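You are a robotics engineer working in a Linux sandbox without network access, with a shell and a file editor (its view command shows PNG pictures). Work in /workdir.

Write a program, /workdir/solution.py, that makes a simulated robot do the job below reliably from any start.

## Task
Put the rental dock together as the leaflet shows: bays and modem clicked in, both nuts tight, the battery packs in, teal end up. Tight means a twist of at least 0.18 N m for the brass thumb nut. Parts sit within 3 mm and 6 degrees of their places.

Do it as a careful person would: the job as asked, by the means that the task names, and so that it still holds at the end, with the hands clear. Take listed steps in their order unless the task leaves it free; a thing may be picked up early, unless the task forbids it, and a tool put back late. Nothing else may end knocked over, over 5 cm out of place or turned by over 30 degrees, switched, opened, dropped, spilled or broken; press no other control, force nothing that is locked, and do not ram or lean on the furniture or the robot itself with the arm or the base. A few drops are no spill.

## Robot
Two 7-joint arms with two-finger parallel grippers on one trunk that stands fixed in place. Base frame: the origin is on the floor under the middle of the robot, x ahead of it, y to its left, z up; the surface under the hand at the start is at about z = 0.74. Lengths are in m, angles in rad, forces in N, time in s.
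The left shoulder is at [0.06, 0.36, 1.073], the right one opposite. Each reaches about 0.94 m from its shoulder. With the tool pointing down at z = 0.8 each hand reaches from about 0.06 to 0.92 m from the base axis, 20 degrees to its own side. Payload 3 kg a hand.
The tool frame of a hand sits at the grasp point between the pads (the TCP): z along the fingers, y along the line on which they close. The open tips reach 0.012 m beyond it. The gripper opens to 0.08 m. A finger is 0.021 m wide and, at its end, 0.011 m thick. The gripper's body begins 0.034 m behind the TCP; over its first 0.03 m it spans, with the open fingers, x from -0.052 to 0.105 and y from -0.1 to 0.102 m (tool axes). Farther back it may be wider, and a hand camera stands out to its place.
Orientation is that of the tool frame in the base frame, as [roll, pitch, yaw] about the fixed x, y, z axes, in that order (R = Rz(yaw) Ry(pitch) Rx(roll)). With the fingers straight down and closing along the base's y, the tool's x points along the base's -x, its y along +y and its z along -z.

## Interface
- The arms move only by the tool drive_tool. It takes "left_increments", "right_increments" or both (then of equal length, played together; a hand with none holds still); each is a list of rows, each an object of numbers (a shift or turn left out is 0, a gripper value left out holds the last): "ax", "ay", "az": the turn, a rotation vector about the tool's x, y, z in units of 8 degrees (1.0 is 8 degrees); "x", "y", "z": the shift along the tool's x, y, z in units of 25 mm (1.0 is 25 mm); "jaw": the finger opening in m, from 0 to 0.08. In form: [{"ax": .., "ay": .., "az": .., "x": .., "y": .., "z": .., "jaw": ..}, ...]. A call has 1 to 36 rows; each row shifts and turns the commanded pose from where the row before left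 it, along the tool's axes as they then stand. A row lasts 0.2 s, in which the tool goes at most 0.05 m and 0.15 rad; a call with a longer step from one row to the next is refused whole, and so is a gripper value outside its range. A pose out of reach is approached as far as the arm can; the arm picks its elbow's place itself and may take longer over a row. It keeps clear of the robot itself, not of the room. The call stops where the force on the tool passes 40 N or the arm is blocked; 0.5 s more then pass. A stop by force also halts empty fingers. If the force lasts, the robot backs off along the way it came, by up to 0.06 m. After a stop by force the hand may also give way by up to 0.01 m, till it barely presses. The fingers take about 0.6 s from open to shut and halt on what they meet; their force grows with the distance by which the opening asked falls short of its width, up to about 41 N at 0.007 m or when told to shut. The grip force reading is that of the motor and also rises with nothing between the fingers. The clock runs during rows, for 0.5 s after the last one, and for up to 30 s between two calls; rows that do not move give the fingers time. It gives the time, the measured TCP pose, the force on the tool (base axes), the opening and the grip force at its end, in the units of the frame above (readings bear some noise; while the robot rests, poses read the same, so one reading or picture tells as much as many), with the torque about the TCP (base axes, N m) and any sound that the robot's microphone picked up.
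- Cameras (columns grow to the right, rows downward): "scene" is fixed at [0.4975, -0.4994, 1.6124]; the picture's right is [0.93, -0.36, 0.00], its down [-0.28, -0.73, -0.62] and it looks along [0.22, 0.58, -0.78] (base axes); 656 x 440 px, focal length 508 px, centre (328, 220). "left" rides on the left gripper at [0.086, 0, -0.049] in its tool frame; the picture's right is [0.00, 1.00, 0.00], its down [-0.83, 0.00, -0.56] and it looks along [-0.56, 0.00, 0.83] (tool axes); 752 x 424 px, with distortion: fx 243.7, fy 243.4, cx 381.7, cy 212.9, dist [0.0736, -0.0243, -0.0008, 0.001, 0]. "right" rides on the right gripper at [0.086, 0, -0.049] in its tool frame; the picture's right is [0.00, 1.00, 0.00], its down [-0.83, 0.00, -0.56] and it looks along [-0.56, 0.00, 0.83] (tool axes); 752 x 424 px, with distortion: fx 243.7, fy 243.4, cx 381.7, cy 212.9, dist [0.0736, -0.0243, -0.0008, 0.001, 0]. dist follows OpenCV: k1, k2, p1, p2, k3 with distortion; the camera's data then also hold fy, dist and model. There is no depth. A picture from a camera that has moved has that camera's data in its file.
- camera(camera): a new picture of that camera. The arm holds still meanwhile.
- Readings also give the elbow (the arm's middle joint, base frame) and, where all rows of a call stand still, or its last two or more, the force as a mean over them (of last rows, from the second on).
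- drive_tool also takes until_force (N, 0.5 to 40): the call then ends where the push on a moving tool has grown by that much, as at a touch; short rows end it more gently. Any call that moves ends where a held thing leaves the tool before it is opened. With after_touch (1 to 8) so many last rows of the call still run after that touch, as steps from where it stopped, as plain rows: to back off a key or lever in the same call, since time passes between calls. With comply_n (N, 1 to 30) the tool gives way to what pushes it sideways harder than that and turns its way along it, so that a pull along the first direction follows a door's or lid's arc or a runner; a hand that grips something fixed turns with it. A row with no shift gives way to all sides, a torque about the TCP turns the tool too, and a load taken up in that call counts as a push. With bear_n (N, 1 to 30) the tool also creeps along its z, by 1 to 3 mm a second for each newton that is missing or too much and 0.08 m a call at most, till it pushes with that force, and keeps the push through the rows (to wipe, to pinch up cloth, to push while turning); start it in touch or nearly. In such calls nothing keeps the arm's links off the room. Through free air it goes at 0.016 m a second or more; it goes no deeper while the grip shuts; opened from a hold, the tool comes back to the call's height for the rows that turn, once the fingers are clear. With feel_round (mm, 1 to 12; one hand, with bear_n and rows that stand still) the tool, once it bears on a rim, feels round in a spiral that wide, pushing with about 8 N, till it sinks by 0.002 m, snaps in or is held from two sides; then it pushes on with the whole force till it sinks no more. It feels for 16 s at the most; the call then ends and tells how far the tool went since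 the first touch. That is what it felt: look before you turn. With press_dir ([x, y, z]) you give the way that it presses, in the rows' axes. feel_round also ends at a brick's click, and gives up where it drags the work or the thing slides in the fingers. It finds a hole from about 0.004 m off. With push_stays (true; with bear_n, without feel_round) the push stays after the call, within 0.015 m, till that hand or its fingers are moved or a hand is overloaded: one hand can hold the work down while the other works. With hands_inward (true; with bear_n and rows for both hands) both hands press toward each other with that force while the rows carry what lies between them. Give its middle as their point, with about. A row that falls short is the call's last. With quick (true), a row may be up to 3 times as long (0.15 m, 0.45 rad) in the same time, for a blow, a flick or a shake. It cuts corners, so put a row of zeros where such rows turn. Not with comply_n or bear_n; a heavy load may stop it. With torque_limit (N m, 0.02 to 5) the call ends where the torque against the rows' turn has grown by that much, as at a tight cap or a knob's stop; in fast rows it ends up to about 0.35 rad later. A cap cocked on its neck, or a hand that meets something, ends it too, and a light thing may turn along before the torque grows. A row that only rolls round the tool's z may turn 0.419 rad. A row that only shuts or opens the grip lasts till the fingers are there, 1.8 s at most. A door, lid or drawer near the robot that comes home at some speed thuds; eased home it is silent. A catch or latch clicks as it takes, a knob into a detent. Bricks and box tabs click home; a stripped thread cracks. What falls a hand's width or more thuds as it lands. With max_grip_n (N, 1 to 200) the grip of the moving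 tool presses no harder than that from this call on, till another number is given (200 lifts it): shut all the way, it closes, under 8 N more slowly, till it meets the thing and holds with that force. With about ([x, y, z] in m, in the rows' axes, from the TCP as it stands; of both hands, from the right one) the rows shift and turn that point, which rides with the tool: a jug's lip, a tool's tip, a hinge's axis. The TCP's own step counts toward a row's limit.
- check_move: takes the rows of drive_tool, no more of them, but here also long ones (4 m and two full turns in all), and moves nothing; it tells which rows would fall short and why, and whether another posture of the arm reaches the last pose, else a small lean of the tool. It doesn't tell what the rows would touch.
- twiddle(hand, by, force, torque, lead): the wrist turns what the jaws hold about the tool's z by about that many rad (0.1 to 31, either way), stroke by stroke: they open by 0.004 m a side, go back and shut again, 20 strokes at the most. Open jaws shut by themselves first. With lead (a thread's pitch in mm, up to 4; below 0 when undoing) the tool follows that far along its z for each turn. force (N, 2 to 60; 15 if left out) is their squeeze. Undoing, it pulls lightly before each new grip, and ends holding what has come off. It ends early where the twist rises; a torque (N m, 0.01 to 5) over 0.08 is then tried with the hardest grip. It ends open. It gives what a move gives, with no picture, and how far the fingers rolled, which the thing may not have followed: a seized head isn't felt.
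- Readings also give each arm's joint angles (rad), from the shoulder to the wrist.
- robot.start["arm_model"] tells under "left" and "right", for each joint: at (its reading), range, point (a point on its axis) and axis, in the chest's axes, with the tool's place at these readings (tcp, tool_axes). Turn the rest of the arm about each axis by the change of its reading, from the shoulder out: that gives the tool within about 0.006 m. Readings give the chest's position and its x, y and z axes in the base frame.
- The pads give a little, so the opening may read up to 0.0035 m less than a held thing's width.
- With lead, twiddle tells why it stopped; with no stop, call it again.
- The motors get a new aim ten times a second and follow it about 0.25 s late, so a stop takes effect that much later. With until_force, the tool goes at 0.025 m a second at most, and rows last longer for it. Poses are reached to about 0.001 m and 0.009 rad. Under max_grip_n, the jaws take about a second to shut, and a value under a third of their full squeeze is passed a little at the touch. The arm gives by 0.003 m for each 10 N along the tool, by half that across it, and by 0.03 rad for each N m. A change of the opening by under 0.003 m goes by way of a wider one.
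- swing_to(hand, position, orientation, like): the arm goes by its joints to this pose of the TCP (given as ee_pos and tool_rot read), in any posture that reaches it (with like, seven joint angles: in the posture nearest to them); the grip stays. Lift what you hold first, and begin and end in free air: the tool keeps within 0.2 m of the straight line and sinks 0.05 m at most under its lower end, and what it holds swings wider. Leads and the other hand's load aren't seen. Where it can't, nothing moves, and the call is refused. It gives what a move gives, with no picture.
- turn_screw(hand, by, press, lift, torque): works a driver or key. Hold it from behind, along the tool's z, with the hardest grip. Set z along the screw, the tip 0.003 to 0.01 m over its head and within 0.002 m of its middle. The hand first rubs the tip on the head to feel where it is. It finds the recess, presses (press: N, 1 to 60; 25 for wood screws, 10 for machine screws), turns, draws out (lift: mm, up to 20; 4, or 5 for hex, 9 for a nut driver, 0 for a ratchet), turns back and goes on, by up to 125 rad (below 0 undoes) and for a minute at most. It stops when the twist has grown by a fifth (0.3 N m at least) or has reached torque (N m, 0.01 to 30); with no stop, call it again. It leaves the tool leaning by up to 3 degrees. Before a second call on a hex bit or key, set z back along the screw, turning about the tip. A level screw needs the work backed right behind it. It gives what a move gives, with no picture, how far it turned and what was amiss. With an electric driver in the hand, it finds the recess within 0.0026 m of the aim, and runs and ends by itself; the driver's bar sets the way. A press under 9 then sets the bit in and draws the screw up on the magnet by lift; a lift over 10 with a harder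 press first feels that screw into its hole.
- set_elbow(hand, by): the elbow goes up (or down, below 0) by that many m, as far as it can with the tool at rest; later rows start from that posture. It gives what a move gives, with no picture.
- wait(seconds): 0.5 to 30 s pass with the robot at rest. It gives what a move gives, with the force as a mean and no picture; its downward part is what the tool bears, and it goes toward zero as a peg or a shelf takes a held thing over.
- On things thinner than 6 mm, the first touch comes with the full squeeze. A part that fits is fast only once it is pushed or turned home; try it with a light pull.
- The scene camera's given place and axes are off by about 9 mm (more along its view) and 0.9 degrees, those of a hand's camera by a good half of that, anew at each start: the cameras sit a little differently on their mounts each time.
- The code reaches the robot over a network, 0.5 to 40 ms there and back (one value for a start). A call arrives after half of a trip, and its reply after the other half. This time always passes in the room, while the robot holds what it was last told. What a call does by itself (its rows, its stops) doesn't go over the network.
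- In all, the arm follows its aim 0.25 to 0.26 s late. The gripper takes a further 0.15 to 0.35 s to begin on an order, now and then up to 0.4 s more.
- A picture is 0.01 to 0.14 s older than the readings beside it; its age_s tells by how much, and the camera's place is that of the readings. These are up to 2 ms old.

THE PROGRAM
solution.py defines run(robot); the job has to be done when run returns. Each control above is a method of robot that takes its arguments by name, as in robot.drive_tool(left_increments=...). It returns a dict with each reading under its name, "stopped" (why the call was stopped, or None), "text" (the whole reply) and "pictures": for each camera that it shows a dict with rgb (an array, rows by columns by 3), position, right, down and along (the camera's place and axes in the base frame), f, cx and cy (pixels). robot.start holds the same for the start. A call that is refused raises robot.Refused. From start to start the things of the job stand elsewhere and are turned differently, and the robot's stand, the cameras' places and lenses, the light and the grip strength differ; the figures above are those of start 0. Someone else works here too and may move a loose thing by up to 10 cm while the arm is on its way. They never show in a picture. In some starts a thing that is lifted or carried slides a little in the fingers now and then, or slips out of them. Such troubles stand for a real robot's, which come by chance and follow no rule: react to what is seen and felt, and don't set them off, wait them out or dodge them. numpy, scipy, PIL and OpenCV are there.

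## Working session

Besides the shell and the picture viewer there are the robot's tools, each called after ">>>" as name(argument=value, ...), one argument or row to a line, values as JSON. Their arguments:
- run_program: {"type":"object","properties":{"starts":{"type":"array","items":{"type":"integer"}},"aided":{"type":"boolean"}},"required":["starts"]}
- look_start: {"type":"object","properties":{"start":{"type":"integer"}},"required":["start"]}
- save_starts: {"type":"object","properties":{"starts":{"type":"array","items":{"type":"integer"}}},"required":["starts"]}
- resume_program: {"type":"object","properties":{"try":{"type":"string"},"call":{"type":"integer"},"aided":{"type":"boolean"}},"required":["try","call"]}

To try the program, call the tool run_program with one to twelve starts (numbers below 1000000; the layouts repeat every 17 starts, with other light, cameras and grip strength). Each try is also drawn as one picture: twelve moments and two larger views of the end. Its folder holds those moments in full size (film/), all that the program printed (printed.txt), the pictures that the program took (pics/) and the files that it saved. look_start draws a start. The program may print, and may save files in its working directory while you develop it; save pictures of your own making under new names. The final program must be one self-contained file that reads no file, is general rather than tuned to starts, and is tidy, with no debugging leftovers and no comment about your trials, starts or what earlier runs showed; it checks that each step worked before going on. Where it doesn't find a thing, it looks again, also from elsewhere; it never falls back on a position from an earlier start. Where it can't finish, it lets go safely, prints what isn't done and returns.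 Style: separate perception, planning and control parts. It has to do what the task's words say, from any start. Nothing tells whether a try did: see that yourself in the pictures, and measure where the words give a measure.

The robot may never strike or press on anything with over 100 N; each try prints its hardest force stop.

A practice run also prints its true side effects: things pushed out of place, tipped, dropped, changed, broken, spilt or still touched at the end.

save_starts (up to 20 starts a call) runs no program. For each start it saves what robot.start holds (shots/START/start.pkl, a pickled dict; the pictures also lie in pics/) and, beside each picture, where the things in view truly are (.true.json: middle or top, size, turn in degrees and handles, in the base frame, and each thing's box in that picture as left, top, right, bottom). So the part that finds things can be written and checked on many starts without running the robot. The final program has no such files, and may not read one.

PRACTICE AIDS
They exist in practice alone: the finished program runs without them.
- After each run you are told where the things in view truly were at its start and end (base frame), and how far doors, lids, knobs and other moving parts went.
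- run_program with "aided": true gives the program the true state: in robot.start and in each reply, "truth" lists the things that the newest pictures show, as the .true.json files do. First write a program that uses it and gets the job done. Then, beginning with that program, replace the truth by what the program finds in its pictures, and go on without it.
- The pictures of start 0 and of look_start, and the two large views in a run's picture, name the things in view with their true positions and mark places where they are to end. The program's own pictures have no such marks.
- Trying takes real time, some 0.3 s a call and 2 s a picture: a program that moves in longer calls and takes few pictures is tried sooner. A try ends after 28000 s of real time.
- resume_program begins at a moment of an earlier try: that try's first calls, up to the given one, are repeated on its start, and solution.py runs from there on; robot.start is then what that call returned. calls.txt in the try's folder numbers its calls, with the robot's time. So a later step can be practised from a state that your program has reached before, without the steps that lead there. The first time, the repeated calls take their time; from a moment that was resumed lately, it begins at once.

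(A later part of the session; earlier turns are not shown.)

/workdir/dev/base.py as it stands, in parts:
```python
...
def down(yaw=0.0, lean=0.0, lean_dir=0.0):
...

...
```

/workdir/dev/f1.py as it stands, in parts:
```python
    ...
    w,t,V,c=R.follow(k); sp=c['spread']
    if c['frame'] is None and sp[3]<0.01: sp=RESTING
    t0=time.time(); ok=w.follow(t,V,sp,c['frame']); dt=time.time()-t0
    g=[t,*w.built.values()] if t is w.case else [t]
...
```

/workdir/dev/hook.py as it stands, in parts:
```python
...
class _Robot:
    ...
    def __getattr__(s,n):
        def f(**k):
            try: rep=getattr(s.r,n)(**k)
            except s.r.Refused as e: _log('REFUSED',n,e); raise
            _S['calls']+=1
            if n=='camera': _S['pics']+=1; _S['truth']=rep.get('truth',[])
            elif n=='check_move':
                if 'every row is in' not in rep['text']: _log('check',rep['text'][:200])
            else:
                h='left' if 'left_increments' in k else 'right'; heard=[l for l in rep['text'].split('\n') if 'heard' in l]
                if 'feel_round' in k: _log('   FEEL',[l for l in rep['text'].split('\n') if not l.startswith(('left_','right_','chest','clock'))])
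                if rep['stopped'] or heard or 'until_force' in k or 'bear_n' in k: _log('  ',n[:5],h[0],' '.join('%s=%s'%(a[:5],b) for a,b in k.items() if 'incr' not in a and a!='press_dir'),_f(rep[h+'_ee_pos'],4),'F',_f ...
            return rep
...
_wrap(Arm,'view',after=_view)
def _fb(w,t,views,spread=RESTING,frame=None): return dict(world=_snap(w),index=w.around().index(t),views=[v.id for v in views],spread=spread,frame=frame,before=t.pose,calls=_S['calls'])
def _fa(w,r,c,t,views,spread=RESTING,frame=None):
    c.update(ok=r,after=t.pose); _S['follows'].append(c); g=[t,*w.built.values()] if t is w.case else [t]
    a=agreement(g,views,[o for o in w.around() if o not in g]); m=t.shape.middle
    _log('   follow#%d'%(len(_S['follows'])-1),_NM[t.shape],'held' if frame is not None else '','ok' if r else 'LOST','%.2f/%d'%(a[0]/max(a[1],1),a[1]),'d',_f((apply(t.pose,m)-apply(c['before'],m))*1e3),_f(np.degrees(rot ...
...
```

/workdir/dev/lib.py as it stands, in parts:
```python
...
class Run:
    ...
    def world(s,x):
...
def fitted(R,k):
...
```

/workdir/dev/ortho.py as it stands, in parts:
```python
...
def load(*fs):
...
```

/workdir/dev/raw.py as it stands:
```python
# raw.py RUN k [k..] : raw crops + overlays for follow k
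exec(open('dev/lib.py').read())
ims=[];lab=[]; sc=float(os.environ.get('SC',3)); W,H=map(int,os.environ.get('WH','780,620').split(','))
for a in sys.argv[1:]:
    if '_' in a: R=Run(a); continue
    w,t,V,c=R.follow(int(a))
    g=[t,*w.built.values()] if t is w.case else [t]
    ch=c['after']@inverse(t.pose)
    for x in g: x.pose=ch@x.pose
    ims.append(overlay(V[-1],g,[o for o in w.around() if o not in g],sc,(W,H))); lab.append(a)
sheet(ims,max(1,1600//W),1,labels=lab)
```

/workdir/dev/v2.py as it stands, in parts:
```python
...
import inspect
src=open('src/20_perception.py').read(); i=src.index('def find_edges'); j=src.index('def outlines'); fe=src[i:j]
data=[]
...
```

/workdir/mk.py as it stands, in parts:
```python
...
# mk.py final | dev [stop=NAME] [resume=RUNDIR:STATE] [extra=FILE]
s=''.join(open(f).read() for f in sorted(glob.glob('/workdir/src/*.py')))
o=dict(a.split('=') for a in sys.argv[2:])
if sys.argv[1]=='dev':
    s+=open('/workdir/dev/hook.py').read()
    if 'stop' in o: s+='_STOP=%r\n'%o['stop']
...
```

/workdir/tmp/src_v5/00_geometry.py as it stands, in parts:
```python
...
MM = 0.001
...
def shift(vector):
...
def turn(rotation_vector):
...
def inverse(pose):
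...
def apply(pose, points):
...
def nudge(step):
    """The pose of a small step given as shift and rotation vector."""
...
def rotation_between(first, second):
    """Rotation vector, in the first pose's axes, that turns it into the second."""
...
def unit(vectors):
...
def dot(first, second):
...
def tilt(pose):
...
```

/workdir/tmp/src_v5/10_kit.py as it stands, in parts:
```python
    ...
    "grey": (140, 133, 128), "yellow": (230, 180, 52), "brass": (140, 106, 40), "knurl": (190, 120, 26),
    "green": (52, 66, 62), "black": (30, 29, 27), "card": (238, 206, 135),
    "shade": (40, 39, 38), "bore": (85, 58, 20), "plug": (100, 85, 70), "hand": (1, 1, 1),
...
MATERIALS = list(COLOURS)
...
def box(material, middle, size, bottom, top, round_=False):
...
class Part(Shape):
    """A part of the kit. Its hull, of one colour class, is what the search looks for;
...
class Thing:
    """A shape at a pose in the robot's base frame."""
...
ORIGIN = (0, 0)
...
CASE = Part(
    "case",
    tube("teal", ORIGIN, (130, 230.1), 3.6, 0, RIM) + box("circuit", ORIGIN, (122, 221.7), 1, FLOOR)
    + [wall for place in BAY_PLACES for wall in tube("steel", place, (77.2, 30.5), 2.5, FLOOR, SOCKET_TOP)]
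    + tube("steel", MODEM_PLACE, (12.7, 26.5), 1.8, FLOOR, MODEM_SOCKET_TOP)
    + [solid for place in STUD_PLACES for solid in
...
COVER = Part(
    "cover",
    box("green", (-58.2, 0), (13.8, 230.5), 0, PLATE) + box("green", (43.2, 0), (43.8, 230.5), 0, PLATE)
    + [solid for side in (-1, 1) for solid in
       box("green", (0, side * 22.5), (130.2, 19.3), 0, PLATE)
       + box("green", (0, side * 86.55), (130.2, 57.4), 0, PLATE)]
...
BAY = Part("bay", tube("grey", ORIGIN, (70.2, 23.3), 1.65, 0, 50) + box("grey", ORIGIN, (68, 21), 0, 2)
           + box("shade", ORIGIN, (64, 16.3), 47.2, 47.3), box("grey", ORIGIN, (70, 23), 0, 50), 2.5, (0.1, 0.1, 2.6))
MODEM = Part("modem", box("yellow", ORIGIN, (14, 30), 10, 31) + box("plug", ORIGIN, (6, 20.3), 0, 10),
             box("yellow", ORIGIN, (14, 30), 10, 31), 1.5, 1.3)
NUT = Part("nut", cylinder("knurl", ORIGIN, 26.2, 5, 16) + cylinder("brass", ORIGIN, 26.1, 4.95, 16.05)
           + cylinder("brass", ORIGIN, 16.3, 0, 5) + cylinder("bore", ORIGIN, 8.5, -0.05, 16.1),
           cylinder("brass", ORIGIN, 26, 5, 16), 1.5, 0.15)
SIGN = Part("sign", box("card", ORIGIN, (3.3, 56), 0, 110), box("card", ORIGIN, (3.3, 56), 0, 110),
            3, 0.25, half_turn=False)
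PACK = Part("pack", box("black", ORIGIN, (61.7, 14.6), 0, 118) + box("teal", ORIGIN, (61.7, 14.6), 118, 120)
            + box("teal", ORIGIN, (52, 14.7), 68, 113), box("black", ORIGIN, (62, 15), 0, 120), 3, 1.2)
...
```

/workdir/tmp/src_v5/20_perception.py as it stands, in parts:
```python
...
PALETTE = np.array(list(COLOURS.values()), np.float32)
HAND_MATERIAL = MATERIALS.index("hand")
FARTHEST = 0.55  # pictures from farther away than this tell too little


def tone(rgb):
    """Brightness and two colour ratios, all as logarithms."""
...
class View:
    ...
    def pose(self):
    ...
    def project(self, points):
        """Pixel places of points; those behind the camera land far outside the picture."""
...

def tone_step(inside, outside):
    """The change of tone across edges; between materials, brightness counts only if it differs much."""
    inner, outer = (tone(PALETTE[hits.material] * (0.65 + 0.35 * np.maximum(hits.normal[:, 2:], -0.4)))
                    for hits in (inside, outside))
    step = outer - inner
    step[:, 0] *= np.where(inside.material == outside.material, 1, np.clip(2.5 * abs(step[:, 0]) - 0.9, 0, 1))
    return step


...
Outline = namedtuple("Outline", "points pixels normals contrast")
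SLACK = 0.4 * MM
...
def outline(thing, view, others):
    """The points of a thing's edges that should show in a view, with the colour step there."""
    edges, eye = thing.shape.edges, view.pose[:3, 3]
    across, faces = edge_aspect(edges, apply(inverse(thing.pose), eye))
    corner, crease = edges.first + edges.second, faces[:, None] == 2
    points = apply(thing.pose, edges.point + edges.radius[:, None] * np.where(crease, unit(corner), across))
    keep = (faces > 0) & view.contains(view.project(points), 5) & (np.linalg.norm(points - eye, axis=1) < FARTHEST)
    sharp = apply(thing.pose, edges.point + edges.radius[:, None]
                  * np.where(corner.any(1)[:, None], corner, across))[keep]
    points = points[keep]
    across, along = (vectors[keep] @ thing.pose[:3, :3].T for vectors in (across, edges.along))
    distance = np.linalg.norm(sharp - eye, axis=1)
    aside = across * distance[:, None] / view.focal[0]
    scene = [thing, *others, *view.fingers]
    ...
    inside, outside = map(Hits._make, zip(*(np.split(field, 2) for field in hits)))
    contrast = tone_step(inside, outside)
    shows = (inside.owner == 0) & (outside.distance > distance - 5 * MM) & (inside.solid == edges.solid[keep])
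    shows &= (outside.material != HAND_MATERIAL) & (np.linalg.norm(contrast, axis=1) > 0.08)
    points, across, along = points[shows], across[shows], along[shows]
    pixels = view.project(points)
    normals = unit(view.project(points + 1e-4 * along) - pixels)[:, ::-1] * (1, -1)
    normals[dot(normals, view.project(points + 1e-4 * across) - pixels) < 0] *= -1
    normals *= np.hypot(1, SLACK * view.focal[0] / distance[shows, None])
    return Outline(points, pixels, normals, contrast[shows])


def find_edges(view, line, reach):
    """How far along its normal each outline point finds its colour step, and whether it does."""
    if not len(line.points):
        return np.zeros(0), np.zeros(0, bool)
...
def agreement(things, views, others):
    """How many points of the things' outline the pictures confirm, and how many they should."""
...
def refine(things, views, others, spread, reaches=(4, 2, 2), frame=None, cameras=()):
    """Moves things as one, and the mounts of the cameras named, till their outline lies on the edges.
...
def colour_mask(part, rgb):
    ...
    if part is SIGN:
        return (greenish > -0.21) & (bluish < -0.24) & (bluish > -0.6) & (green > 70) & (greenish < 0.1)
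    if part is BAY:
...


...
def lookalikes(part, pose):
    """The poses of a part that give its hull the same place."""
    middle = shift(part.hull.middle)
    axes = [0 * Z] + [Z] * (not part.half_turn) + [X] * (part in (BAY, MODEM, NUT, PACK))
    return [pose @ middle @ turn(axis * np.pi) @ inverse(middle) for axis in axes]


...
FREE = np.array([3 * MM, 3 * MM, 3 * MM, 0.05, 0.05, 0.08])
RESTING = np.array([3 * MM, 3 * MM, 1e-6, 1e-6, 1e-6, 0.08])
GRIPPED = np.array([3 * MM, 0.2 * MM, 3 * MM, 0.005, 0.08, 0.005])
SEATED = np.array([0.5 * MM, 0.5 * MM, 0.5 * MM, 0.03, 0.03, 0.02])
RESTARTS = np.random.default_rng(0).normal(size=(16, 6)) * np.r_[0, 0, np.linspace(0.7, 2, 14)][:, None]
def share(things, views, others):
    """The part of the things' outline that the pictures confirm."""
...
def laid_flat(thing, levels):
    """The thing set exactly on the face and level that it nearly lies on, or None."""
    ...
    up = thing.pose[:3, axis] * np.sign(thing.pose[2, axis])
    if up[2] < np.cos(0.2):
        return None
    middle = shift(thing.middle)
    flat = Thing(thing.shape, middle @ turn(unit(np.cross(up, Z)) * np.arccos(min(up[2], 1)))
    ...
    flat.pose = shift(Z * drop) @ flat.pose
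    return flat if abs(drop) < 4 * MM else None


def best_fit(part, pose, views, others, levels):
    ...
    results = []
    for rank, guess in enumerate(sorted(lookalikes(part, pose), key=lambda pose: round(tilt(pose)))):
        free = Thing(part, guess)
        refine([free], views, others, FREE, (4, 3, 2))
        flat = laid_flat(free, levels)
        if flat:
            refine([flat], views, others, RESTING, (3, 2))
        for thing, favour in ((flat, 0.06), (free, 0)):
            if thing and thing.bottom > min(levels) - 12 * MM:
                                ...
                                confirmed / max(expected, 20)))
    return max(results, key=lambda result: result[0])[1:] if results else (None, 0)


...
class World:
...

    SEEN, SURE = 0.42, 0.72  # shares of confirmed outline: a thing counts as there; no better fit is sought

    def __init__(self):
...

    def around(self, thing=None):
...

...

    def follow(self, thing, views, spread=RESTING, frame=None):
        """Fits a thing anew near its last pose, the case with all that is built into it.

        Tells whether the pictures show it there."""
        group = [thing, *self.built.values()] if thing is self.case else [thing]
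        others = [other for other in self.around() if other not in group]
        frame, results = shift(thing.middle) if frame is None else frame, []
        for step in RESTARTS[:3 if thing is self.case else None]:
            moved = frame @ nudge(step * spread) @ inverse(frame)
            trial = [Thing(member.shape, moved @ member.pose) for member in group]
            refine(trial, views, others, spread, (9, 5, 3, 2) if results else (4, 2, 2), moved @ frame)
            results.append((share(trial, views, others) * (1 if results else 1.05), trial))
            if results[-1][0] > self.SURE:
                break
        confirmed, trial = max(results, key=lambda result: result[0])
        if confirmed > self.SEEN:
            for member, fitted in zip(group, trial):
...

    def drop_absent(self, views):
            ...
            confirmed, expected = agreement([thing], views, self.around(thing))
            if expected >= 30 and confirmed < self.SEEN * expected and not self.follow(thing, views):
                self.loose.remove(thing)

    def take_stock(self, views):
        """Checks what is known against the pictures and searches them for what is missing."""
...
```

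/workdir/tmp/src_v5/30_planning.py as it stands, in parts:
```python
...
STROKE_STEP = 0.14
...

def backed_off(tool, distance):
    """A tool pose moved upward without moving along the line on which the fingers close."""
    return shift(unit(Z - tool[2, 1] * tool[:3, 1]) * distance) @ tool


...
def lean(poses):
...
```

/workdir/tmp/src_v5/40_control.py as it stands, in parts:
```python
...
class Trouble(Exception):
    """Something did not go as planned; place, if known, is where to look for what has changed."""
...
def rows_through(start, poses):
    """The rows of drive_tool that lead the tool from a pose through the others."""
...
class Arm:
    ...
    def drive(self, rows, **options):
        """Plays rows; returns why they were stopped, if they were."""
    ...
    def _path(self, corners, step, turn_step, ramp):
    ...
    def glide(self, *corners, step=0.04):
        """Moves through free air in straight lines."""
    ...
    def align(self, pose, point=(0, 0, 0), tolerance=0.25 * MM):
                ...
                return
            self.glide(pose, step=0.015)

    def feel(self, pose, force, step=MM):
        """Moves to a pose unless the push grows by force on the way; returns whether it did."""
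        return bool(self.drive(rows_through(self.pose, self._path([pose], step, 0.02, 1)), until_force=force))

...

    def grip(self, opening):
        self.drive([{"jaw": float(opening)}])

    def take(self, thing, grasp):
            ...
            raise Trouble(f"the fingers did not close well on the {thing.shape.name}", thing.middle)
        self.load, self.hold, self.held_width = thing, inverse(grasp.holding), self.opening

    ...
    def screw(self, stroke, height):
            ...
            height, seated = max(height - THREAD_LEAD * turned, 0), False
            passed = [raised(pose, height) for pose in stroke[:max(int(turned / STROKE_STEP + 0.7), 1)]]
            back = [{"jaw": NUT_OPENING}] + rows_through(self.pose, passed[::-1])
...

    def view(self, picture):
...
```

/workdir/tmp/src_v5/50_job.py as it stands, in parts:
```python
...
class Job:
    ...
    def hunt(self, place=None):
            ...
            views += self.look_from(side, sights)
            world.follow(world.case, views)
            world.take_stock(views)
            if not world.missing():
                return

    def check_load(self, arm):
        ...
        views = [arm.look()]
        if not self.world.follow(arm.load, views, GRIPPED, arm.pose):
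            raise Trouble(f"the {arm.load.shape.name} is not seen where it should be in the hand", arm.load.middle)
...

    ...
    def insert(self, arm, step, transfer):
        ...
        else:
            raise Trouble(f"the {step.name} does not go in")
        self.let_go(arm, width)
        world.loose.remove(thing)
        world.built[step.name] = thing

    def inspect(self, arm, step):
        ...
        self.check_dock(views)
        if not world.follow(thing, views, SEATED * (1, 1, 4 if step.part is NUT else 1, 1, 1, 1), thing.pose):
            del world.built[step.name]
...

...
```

```bash
cd /workdir && python - <<'E'
import re
def sub(f,a,b,n=1):
    s=open(f).read(); assert s.count(a)>=1,(f,a); open(f,'w').write(s.replace(a,b) if n==0 else s.replace(a,b,n))
K,P,L,C,J=['src/'+x for x in ('10_kit.py','20_perception.py','30_planning.py','40_control.py','50_job.py')]
sub(K,'"card": (238, 206, 135),','"card": (235, 190, 113),')
sub(K,'''SIGN = Part("sign", box("card", ORIGIN, (3.3, 56), 0, 110), box("card", ORIGIN, (3.3, 56), 0, 110),
            3, 0.25, half_turn=False)''','''SIGN = Part("sign", box("card", ORIGIN, (3.1, 56), 0, 110)
            + [battery for face in (-1, 1) for battery in box("teal", (face, -1.5 * face), (1.2, 37.6), 67.7, 85.7)],
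            box("card", ORIGIN, (3.1, 56), 0, 110), 3, 0.1, half_turn=False)''')
sub(P,'''def tone_step(inside, outside):
    """The change of tone across edges; between materials, brightness counts only if it differs much."""
    inner, outer = (tone(PALETTE[hits.material] * (0.65 + 0.35 * np.maximum(hits.normal[:, 2:], -0.4)))
                    for hits in (inside, outside))
    step = outer - inner
''','''def tone_step(inside, outside, backdrop):
    """The change of tone across edges; between materials, brightness counts only if it differs much.

    Beyond the board, where nothing is modelled, the colours of the backdrop stand in."""
    inner, outer = (PALETTE[hits.material] * (0.65 + 0.35 * np.maximum(hits.normal[:, 2:], -0.4))
                    for hits in (inside, outside))
    step = tone(np.where(np.isin(outside.material, UNMODELLED)[:, None], backdrop, outer)) - tone(inner)
''')
sub(P,'''HAND_MATERIAL = MATERIALS.index("hand")
''','''HAND_MATERIAL = MATERIALS.index("hand")
UNMODELLED = [MATERIALS.index("room"), MATERIALS.index("table")]
''')
sub(P,'''    contrast = tone_step(inside, outside)
    shows = (inside.owner == 0) & (outside.distance > distance - 5 * MM) & (inside.solid == edges.solid[keep])
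    shows &= (outside.material != HAND_MATERIAL) & (np.linalg.norm(contrast, axis=1) > 0.08)
    points, across, along = points[shows], across[shows], along[shows]
    pixels = view.project(points)
    normals = unit(view.project(points + 1e-4 * along) - pixels)[:, ::-1] * (1, -1)
    normals[dot(normals, view.project(points + 1e-4 * across) - pixels) < 0] *= -1
    normals *= np.hypot(1, SLACK * view.focal[0] / distance[shows, None])
    return Outline(points, pixels, normals, contrast[shows])
''','''    pixels = view.project(points)
    normals = unit(view.project(points + 1e-4 * along) - pixels)[:, ::-1] * (1, -1)
    normals[dot(normals, view.project(points + 1e-4 * across) - pixels) < 0] *= -1
    column, row = np.round(pixels + 4 * normals).astype(int).T
    contrast = tone_step(inside, outside, view.rgb[row, column])
    shows = (inside.owner == 0) & (outside.distance > distance - 5 * MM) & (inside.solid == edges.solid[keep])
    shows &= (outside.material != HAND_MATERIAL) & (np.linalg.norm(contrast, axis=1) > 0.08)
    normals *= np.hypot(1, SLACK * view.focal[0] / distance[:, None])
    return Outline(points[shows], pixels[shows], normals[shows], contrast[shows])
''')
sub(P,'''        return (greenish > -0.21) & (bluish < -0.24) & (bluish > -0.6) & (green > 70) & (greenish < 0.1)''',
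'''        return (greenish - bluish > 0.22) & (bluish > -0.68) & (greenish > -0.3) & (green > 60) & (greenish < 0.1)''')
sub(P,'''    axes = [0 * Z] + [Z] * (not part.half_turn) + [X] * (part in (BAY, MODEM, NUT, PACK))''',
'''    axes = {CASE: [0 * Z, Z], COVER: [0 * Z, Z]}.get(part, [0 * Z, X])''')
sub(P,'''GRIPPED = np.array(''','''SLIDING = np.array([0.3 * MM, 0.2 * MM, 4 * MM, 0.003, 0.003, 0.003])
GRIPPED = np.array(''')
sub(P,'''    def follow(self, thing, views, spread=RESTING, frame=None):
        """Fits a thing anew near its last pose, the case with all that is built into it.

        Tells whether the pictures show it there."""
        group = [thing, *self.built.values()] if thing is self.case else [thing]
        others = [other for other in self.around() if other not in group]
        frame, results = shift(thing.middle) if frame is None else frame, []
        for step in RESTARTS[:3 if thing is self.case else None]:
            moved = frame @ nudge(step * spread) @ inverse(frame)
            trial = [Thing(member.shape, moved @ member.pose) for member in group]
            refine(trial, views, others, spread, (9, 5, 3, 2) if results else (4, 2, 2), moved @ frame)
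            results.append((share(trial, views, others) * (1 if results else 1.05), trial))
            if results[-1][0] > self.SURE:
                break
        confirmed, trial = max(results, key=lambda result: result[0])
''','''    def follow(self, thing, views, spreads=(RESTING,), frame=None):
        """Fits a thing anew near its last pose, the case with all that is built into it.

        Each further spread has to fit clearly better. Tells whether the pictures show the thing there."""
        group = [thing, *self.built.values()] if thing is self.case else [thing]
        others = [other for other in self.around() if other not in group]
        frame, results = shift(thing.middle) if frame is None else frame, []
        for (rank, spread), step in product(enumerate(spreads), RESTARTS[:3 if thing is self.case else None]):
            moved = frame @ nudge(step * spread) @ inverse(frame)
            trial = [Thing(member.shape, moved @ member.pose) for member in group]
            refine(trial, views, others, spread, (9, 5, 3, 2) if results else (4, 2, 2), moved @ frame)
            results.append((share(trial, views, others) * (1 if results else 1.05) - 0.1 * rank, trial))
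            if max(result[0] for result in results) > self.SURE - 0.1 * rank:
                break
        confirmed, trial = max(results, key=lambda result: result[0])
''')
sub(P,'''    for rank, guess in enumerate(sorted(lookalikes(part, pose), key=lambda pose: round(tilt(pose)))):
        free = Thing(part, guess)
        refine([free], views, others, FREE, (4, 3, 2))
        flat = laid_flat(free, levels)
        if flat:
            refine([flat], views, others, RESTING, (3, 2))
''','''    for rank, guess in enumerate(sorted(lookalikes(part, pose), key=lambda pose: round(tilt(pose)))):
        free = Thing(part, guess)
        refine([free], views, others, FREE, (4, 3, 2))
        flat = laid_flat(free, levels)
        if flat:
            refine([flat], views, others, RESTING, (4, 3, 2))
''')
sub(P,'''    if up[2] < np.cos(0.2):
        return None
    middle''','''    middle''')
sub(P,'''    return flat if abs(drop) < 4 * MM else None''','''    return flat if abs(drop) < 6 * MM else None''')
sub(P,'''    return max(results, key=lambda result: result[0])[1:] if results else (None, 0)''','''    return max(results, key=lambda result: result[0])[1:] if results else (None, 0)''')
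sub(J,'''        if not self.world.follow(arm.load, views, GRIPPED, arm.pose):''','''        if not self.world.follow(arm.load, views, (SLIDING, GRIPPED), hanging(arm.pose)):''')
sub(J,'''SEATED * (1, 1, 4 if step.part is NUT else 1, 1, 1, 1), thing.pose)''','''[SEATED * (1, 1, 4 if step.part is NUT else 1, 1, 1, 1)], thing.pose)''')
sub(L,'''def backed_off(tool, distance):
    """A tool pose moved upward without moving along the line on which the fingers close."""
    return shift(unit(Z - tool[2, 1] * tool[:3, 1]) * distance) @ tool
''','''def hanging(tool):
    """The tool's frame, turned about the line on which the fingers close till its z points down."""
    return tool @ turn(Y * np.arctan2(-tool[2, 0], -tool[2, 2]))


def backed_off(tool, distance):
    """A tool pose moved upward without moving along the line on which the fingers close."""
    return shift(hanging(tool)[:3, 2] * -distance) @ tool
''')
sub(C,'''        self.load, self.hold, self.held_width = thing, inverse(grasp.holding), self.opening''',
'''        meant = thing.pose @ grasp.closing
        miss = np.r_[(inverse(self.pose) @ meant)[:3, 3], rotation_between(self.pose, meant)] * (1, 0, 1, 0, 1, 0)
        self.load, self.hold, self.held_width = thing, nudge(miss) @ inverse(grasp.holding), self.opening''')
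sub(C,'stroke[:max(int(turned / STROKE_STEP + 0.7), 1)]]','stroke[:int(abs(turned) / STROKE_STEP) + 1]]')
sub(C,'''    def grip(self, opening):''','''    def wedge(self):
        """Turns the held card in its slot till it touches both walls, so that it cannot lean."""
        axis = shift(self.load.middle)
        poses = [axis @ turn(Z * angle) @ inverse(axis) @ self.pose for angle in np.linspace(0.003, 0.06, 20)]
        self.drive(rows_through(self.pose, poses), torque_limit=0.06)

    def grip(self, opening):''')
sub(J,'''            raise Trouble(f"the {step.name} does not go in")
''','''            raise Trouble(f"the {step.name} does not go in")
        if step.part is SIGN:
            arm.wedge()
''')
H='dev/hook.py'
sub(H,'def _fb(w,t,views,spread=RESTING,frame=None)','def _fb(w,t,views,spread=(RESTING,),frame=None)')
sub(H,'def _fa(w,r,c,t,views,spread=RESTING,frame=None)','def _fa(w,r,c,t,views,spread=(RESTING,),frame=None)')
sub(H,"or 'bear_n' in k:","or 'bear_n' in k or k.get('torque_limit')==0.06:")
sub('dev/f1.py','''    if c['frame'] is None and sp[3]<0.01: sp=RESTING
''','''    if not isinstance(sp,(list,tuple)):
        if np.allclose(sp,GRIPPED): sp=(SLIDING,GRIPPED); c['frame']=hanging(c['frame'])
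        else: sp=[sp]
''')
E
for r in 023_start10 023_start7; do python dev/f1.py $r | grep -E "sign|nut held|pack held|False"; done
```

```text
49 nut held True 0.83 err [-0.8  1.   1.3] tilt 0.4/0 0.0s
50 nut held True 0.89 err [ 0.2 -0.2  0.5] tilt 0.5/1 0.0s
52 nut held True 0.93 err [1.3 0.4 0.8] tilt 3.6/2 0.8s
55 nut held True 0.62 err [ 0.1 -0.4  1.4] tilt 0.2/0 0.7s
58 nut held True 0.91 err [ 0.1 -0.8 -0.4] tilt 0.1/0 0.0s
61 nut held True 0.73 err [ 1.4 -0.9  0.2] tilt 0.3/0 0.0s
62 nut held True 0.72 err [-1.2 -5.  -1.5] tilt 0.2/7 0.0s
64 nut held True 0.72 err [-1.4 -4.1 -1.1] tilt 0.2/7 0.2s
67 nut held True 0.74 err [-1.4 -2.9 -0.6] tilt 0.5/0 0.0s
76 nut held True 0.93 err [-0.3 -0.6  0.2] tilt 0.1/0 0.0s
77 sign  True 0.63 err [-0.1  2.7  0.3] tilt 0.0/0 0.3s
79 sign  True 0.55 err [0.4 2.8 0.3] tilt 0.0/0 0.6s
80 sign held False 0.17 err [-1.3 -0.3 -0.5] tilt 0.3/0 0.8s
81 sign held True 0.72 err [-1.3  0.1 -0.4] tilt 2.0/2 0.9s
83 sign held True 0.69 err [-1.6 -0.4 -0.3] tilt 0.4/0 0.0s
86 sign held True 0.76 err [-1.4  0.1 -0.6] tilt 3.5/4 0.0s
90 pack held True 0.65 err [-0.1  1.3  0.3] tilt 0.3/0 0.7s
91 pack held True 0.69 err [0.2 1.  1.2] tilt 0.3/2 0.7s
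93 pack held True 0.64 err [-0.4  0.8  0.2] tilt 0.2/1 0.7s
96 pack held True 0.78 err [-0.2  0.7 -0.1] tilt 1.5/0 0.4s
99 pack held True 0.69 err [-0.7  0.  -0.5] tilt 0.3/0 0.0s
100 pack held True 0.85 err [ 0.7 -0.9  0. ] tilt 0.2/2 0.5s
102 pack held True 0.74 err [ 0.9 -0.6 -1.2] tilt 0.3/2 0.0s
105 pack held True 0.93 err [-2.  -0.5 -1.5] tilt 0.3/0 0.0s
108 pack held True 0.63 err [-0.4  0.4  1.1] tilt 0.3/0 0.6s
109 pack held True 0.68 err [-0.2  1.5  1.3] tilt 0.7/1 0.6s
111 pack held True 0.65 err [-0.6  1.6  0.4] tilt 0.2/0 0.6s
114 pack held True 0.72 err [-0.   0.3 -0.1] tilt 0.4/0 0.0s
48 nut held True 0.89 err [ 0.6 -0.4  0.1] tilt 0.3/0 0.0s
49 nut held True 0.90 err [0.7 1.3 0.9] tilt 0.2/1 0.0s
51 nut held True 0.88 err [1.  0.4 0.6] tilt 0.3/1 0.0s
54 nut held True 0.95 err [ 0.9 -0.7  0.5] tilt 0.2/0 0.0s
57 nut held True 0.90 err [1.2 0.2 0.1] tilt 0.2/0 0.0s
60 nut held True 0.93 err [-0.3 -0.4  0. ] tilt 0.1/0 0.0s
61 nut held True 0.88 err [1.2 1.4 1.4] tilt 0.2/1 0.0s
63 nut held True 0.93 err [0.8 1.5 1.3] tilt 0.4/1 0.0s
66 nut held True 0.93 err [0.5 0.3 0.7] tilt 0.4/0 0.0s
69 nut held True 0.80 err [ 0.8 -0.2 -0.1] tilt 0.7/0 0.0s
70 sign  True 0.58 err [1.2 2.7 0.5] tilt 0.0/0 0.4s
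71 sign  True 0.64 err [0.9 2.5 0.5] tilt 0.0/0 0.7s
72 sign held True 0.56 err [-6.4 -0.   0.4] tilt 13.8/0 0.8s
73 sign held True 0.82 err [ 0.3 -0.7 -0.1] tilt 2.3/2 0.5s
75 sign held True 0.82 err [ 0.3 -0.  -0.3] tilt 0.3/0 0.0s
78 sign held True 0.83 err [ 0.1  0.2 -0.5] tilt 3.8/4 0.1s
81 pack held True 0.68 err [ 0.6  1.6 -2.1] tilt 2.3/0 1.3s
82 pack held True 0.63 err [ 0.4  1.8 -2. ] tilt 0.9/2 0.8s
84 pack held True 0.68 err [ 0.5  1.7 -0.1] tilt 0.5/1 0.5s
87 pack held True 0.73 err [ 0.5 -0.1  0.3] tilt 1.3/0 0.1s
90 pack held True 0.73 err [-0.2  0.3 -0.4] tilt 0.1/0 0.1s
91 pack held True 0.78 err [-2.2  0.4  1.3] tilt 0.0/3 0.0s
93 pack held True 0.79 err [-0.7 -0.3 -1.1] tilt 0.4/0 0.0s
96 pack held True 0.99 err [ 0.6 -0.7 -1.2] tilt 0.2/1 0.0s
99 pack held True 0.70 err [0.2 0.3 0.2] tilt 0.2/0 0.5s
100 pack held True 0.71 err [0.3 0.7 1.1] tilt 0.3/0 0.0s
102 pack held True 0.69 err [ 0.   1.1 -0.1] tilt 0.1/1 0.0s
105 pack held True 0.68 err [ 0.5  0.7 -0.3] tilt 0.2/0 0.8s
```

```bash
cd /workdir && SC=2 WH=400,500 python dev/raw.py 023_start10 77 79 80 023_start7 75
```

```text
(no output)
```

View /workdir/tmp/a.png

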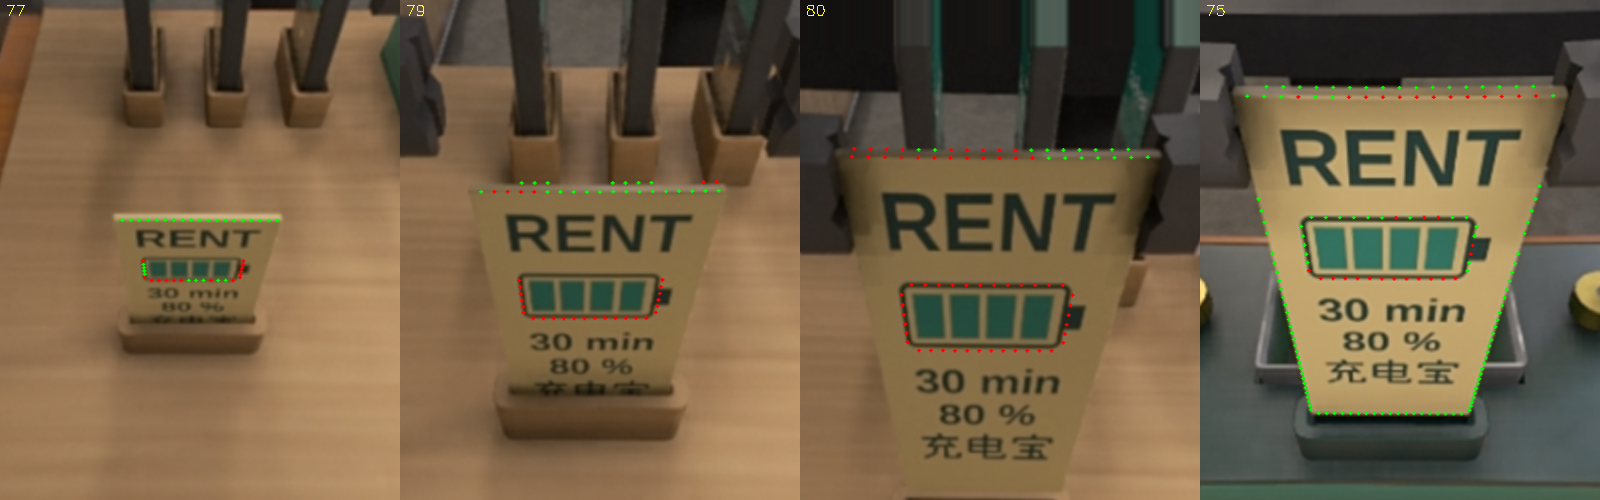

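```bash
cd /workdir && cat > dev/e20.py <<'E'
exec(open('dev/lib.py').read())
def face(v,t,side):
    yy,zz=np.meshgrid(np.arange(-32,32,0.1),np.arange(114,-4,-0.1))
    P=apply(t.pose,np.dstack([yy*0+1.55*side,yy*side,zz])*MM)
    return cv2.remap(v.rgb,v.project(P).astype(np.float32),None,cv2.INTER_CUBIC)[...,0]
for run,k in (('023_start7',75),('023_start1',75),('023_start10',83),('023_start7',78),('023_start1',78)):
    R=Run(run); w,t,V,c=fitted(R,k); v=V[-1]; a=face(v,t,1); th=0.66*a[500,90]
    print(run,k)
    for z in (77,94.5,103.5): print(' row',z,np.array([-32+i*0.1+.05 for i in np.flatnonzero(np.diff(a[int((114-z)*10)]>th))]).round(1))
    for y in (-6,16.5): print(' col',y,np.array([114-i*0.1-.05 for i in np.flatnonzero(np.diff(a[:,int((32+y)*10)]>th))]).round(1))
E
python dev/e20.py
```

```text
023_start7 75
 row 77 [-28.4 -20.6 -19.2 -17.7 -11.   -9.5  -2.7  -1.2   5.4   6.9  13.7  15.8  21.2  28. ]
 row 94.5 [-27.8 -21.2 -18.6 -14.3 -11.5  -9.4  -0.3   1.3   3.4   7.3  11.   15.8  18.3  27.9]
 row 103.5 [-22.3 -21.3 -12.3  -9.5  -0.6   1.3   4.6   8.7  10.9  12.   22.   24.6]
 col -6 [111.2 110.8 110.6 104.6 102.4 100.   97.8  95.   93.2  86.   84.4  83.2  70.6  69.   67.6  46.3  38.8   0. ]
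 col 16.5 [111.2 104.4  93.   85.   68.4  58.4  56.4  32.   30.2  29.   26.7  25.4  23.5  22.2  19.8   0. ]
023_start1 75
 row 77 [-28.4 -20.4 -19.3 -17.8 -11.1  -9.6  -3.   -1.4   5.2   6.8  13.4  15.7  20.9  28.4]
 row 94.5 [-28.2 -21.2 -18.8 -14.2 -11.6  -9.6  -0.6   1.2   3.2   7.2  10.7  15.6  18.   25.9]
 row 103.5 [-25.4 -21.4 -12.3  -9.6  -1.    1.    4.4   8.5  10.6  12.   22.   22.9]
 col -6 [112.  104.6 102.6 100.   98.   95.2  93.4  86.   84.9  83.2  70.8  69.1  68.1  46.2  39.    1. ]
 col 16.5 [111.8 104.4  93.2  84.6  68.9  58.   56.2  27.   23.4   0.2]
023_start10 83
 row 77 [-28.2 -20.6 -19.2 -17.7 -11.   -9.5  -2.8  -1.2   5.3   7.   13.6  15.9  21.   28.2]
 row 94.5 [-26.  -21.2 -18.7 -14.2 -11.5  -9.5  -0.4   1.3   3.4   7.4  10.8  15.7  18.   27.5]
 row 103.5 [-23.8 -21.2 -12.3  -9.5  -0.7   1.2   4.4   8.6  10.8  12.   21.9  25.4]
 col -6 [111.4 104.4 102.4 100.   98.   95.2  93.4  86.   84.8  83.2  70.9  69.2  67.9  46.2  38.8   0.2]
 col 16.5 [111.4 104.4  93.2  85.   68.8  58.4  56.6  31.6  30.5  28.7  27.1  25.6  23.6  21.7  20.   -0.4]
023_start7 78
 row 77 [-28.  -20.3 -19.  -17.7 -10.7  -9.5  -2.6  -1.1   5.4   7.   13.9  16.   21.   28. ]
 row 94.5 [-28.2 -21.  -18.6 -14.2 -11.3  -9.3  -0.1   1.4   3.7   7.6  11.   15.8  18.3  28.2  29.8  30. ]
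 row 103.5 [-28.2 -21.  -12.   -9.3  -0.5   1.4   4.9   8.8  11.   12.3  21.9  28. ]
 col -6 [112.6 104.8 102.6 100.2  98.   95.2  93.2  86.2  84.6  83.2  70.4  69.   67.4  45.7  37.8  26.8]
 col 16.5 [112.6 104.8  93.4  85.2  68.4  58.4  56.2  31.8]
023_start1 78
 row 77 [-28.2 -20.2 -19.2 -17.7 -11.   -9.4  -2.8  -1.2   5.3   6.9  13.6  15.9  21.   28. ]
 row 94.5 [-30.8 -30.2 -28.2 -21.  -18.6 -14.  -11.6  -9.3  -1.    1.4   3.3   7.4  10.8  15.9  18.   28. ]
 row 103.5 [-28.4 -21.  -12.2  -9.3  -1.    1.4   4.4   8.9  10.7  12.3  21.4  28. ]
 col -6 [104.6 102.6  99.8  98.   94.8  93.2  85.6  84.2  83.6  71.   45.7  38.7  28.6]
 col 16.5 [113.2 104.4  93.2  84.4  68.9  57.2  56.   31.7]
```

```bash
cd /workdir && python - <<'E'
def sub(f,a,b,n=1):
    s=open(f).read(); assert s.count(a)>=1,(f,a); open(f,'w').write(s.replace(a,b,n))
K='src/10_kit.py'
sub(K,'''SIGN = Part("sign", box("card", ORIGIN, (3.1, 56), 0, 110)
            + [battery for face in (-1, 1) for battery in box("teal", (face, -1.5 * face), (1.2, 37.6), 67.7, 85.7)],
''','''SIGN_PRINT = [("teal", y, 6.6, 70.7, 83.2) for y in (-14.35, -6.15, 2.05, 10.25)] + [
    ("green", -19.9, 2.5, 93.2, 104.4), ("green", 16.9, 2.4, 93.2, 102.4), ("green", 16.9, 9.9, 102.4, 104.4)]
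SIGN = Part("sign", box("card", ORIGIN, (3.1, 56), 0, 110)
            + [mark for face, (ink, y, width, bottom, top) in product((-1, 1), SIGN_PRINT)
               for mark in box(ink, (face, face * y), (1.2, width), bottom, top)],
''')
E
cat > dev/e22.py <<'E'
exec(open('dev/lib.py').read())
for run in ('023_start1','023_start7','023_start10','023_start3'):
    R=Run(run); w,t,V,c=R.follow(0); s=[t for t in w.loose if t.shape is SIGN][0]
    print(run,[(round(float(np.linalg.norm(v.pose[:3,3]-s.middle)),2),*map(int,agreement([s],[v],w.around(s)))) for v in V if agreement([s],[v],w.around(s))[1]])
E
python dev/e22.py; for r in 023_start10 023_start7 023_start1; do python dev/f1.py $r | grep -E "sign|False"; done
```

```text
023_start1 [(0.39, 99, 139), (0.55, 41, 42), (0.39, 26, 53), (0.29, 134, 140), (0.42, 128, 130), (0.34, 11, 17)]
023_start7 [(0.37, 113, 143), (0.47, 48, 62), (0.38, 9, 10), (0.27, 144, 148), (0.42, 126, 135)]
023_start10 [(0.41, 63, 71), (0.47, 62, 64), (0.39, 18, 18), (0.28, 137, 141), (0.42, 132, 138), (0.34, 3, 4)]
023_start3 [(0.52, 90, 123), (0.55, 19, 31), (0.38, 21, 22), (0.28, 126, 143), (0.42, 122, 133), (0.33, 4, 5)]
77 sign  True 0.95 err [-0.2 -0.2  0.3] tilt 0.0/0 0.0s
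79 sign  True 0.91 err [-0.1 -0.2  0.3] tilt 0.0/0 0.0s
80 sign held True 0.81 err [-1.4 -0.5 -0.3] tilt 0.2/0 0.0s
81 sign held True 0.87 err [-0.8  0.  -0.8] tilt 0.2/2 0.0s
83 sign held True 0.95 err [-1.6 -0.4 -0.3] tilt 0.4/0 0.0s
86 sign held True 1.00 err [-1.4  0.2 -0.5] tilt 3.5/4 0.0s
70 sign  True 0.99 err [ 1.2 -0.1  0.5] tilt 0.0/0 0.0s
71 sign  True 0.95 err [ 1.3 -0.1  0.5] tilt 0.0/0 0.0s
72 sign held True 0.86 err [0.7 0.5 0.6] tilt 0.1/0 0.0s
73 sign held True 0.84 err [ 1.2 -0.7 -0.5] tilt 0.3/2 0.0s
75 sign held True 0.94 err [ 0.3 -0.  -0.3] tilt 0.3/0 0.0s
78 sign held True 0.99 err [ 0.1  0.3 -0.5] tilt 3.8/4 0.0s
70 sign  True 0.93 err [ 1.1 -0.2  0.6] tilt 0.1/0 0.0s
71 sign  True 0.93 err [ 0.9 -0.2  0.6] tilt 0.1/0 0.0s
72 sign held True 0.85 err [ 0.6 -0.5  0.3] tilt 0.1/0 0.0s
73 sign held True 0.84 err [ 0.5 -0.1 -1.7] tilt 0.1/2 0.0s
75 sign held True 0.93 err [-0.2 -0.5 -0.1] tilt 0.3/0 0.0s
78 sign held True 0.98 err [-0.2 -0.5 -0.4] tilt 0.6/1 0.0s
```

```bash
cd /workdir && cat > dev/ed.py <<'E'
K,P,L,C,J=['/workdir/src/'+x for x in ('10_kit.py','20_perception.py','30_planning.py','40_control.py','50_job.py')]
G,H='/workdir/src/00_geometry.py','/workdir/dev/hook.py'
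def sub(f,a,b):
    s=open(f).read(); assert s.count(a)==1,(f,s.count(a),a); open(f,'w').write(s.replace(a,b))
def between_(f,a,b,new):
    """replace from the start of a up to (not including) b"""
    s=open(f).read(); assert s.count(a)==1,(f,s.count(a),a); i=s.index(a); j=s.index(b,i+1) if b else len(s); open(f,'w').write(s[:i]+new+s[j:])
E
python - <<'E'
exec(open('/workdir/dev/ed.py').read())
sub(C,'''                return
            self.glide(pose, step=0.015)
''','''                return
            if self.feel(pose, 6, 5 * MM, 0.1):
                raise Trouble(f"the {self.side} hand touched something where it should be free", self.pose[:3, 3])
''')
sub(C,'''    def feel(self, pose, force, step=MM):''','''    def feel(self, pose, force, step=MM, turn_step=0.02):''')
sub(C,'self._path([pose], step, 0.02, 1)','self._path([pose], step, turn_step, 1)')
sub(P,'''confirmed < self.SEEN * expected and''','''confirmed < self.GONE * expected and''')
sub(P,'''    SEEN, SURE = 0.42, 0.72  # shares of confirmed outline: a thing counts as there; no better fit is sought
''','''    # Shares of confirmed outline: a thing counts as gone; it counts as there; no better fit is sought.
    GONE, SEEN, SURE = 0.3, 0.42, 0.72
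''')
sub(J,'''            world.follow(world.case, views)
            world.take_stock(views)
''','''            if views:
                world.follow(world.case, views)
                world.take_stock(views)
''')
sub(H,"if rep['stopped'] or heard or 'until_force' in k or","if rep['stopped'] or heard or k.get('until_force',6)!=6 or")
E
python mk.py dev
```

```text
(no output)
```

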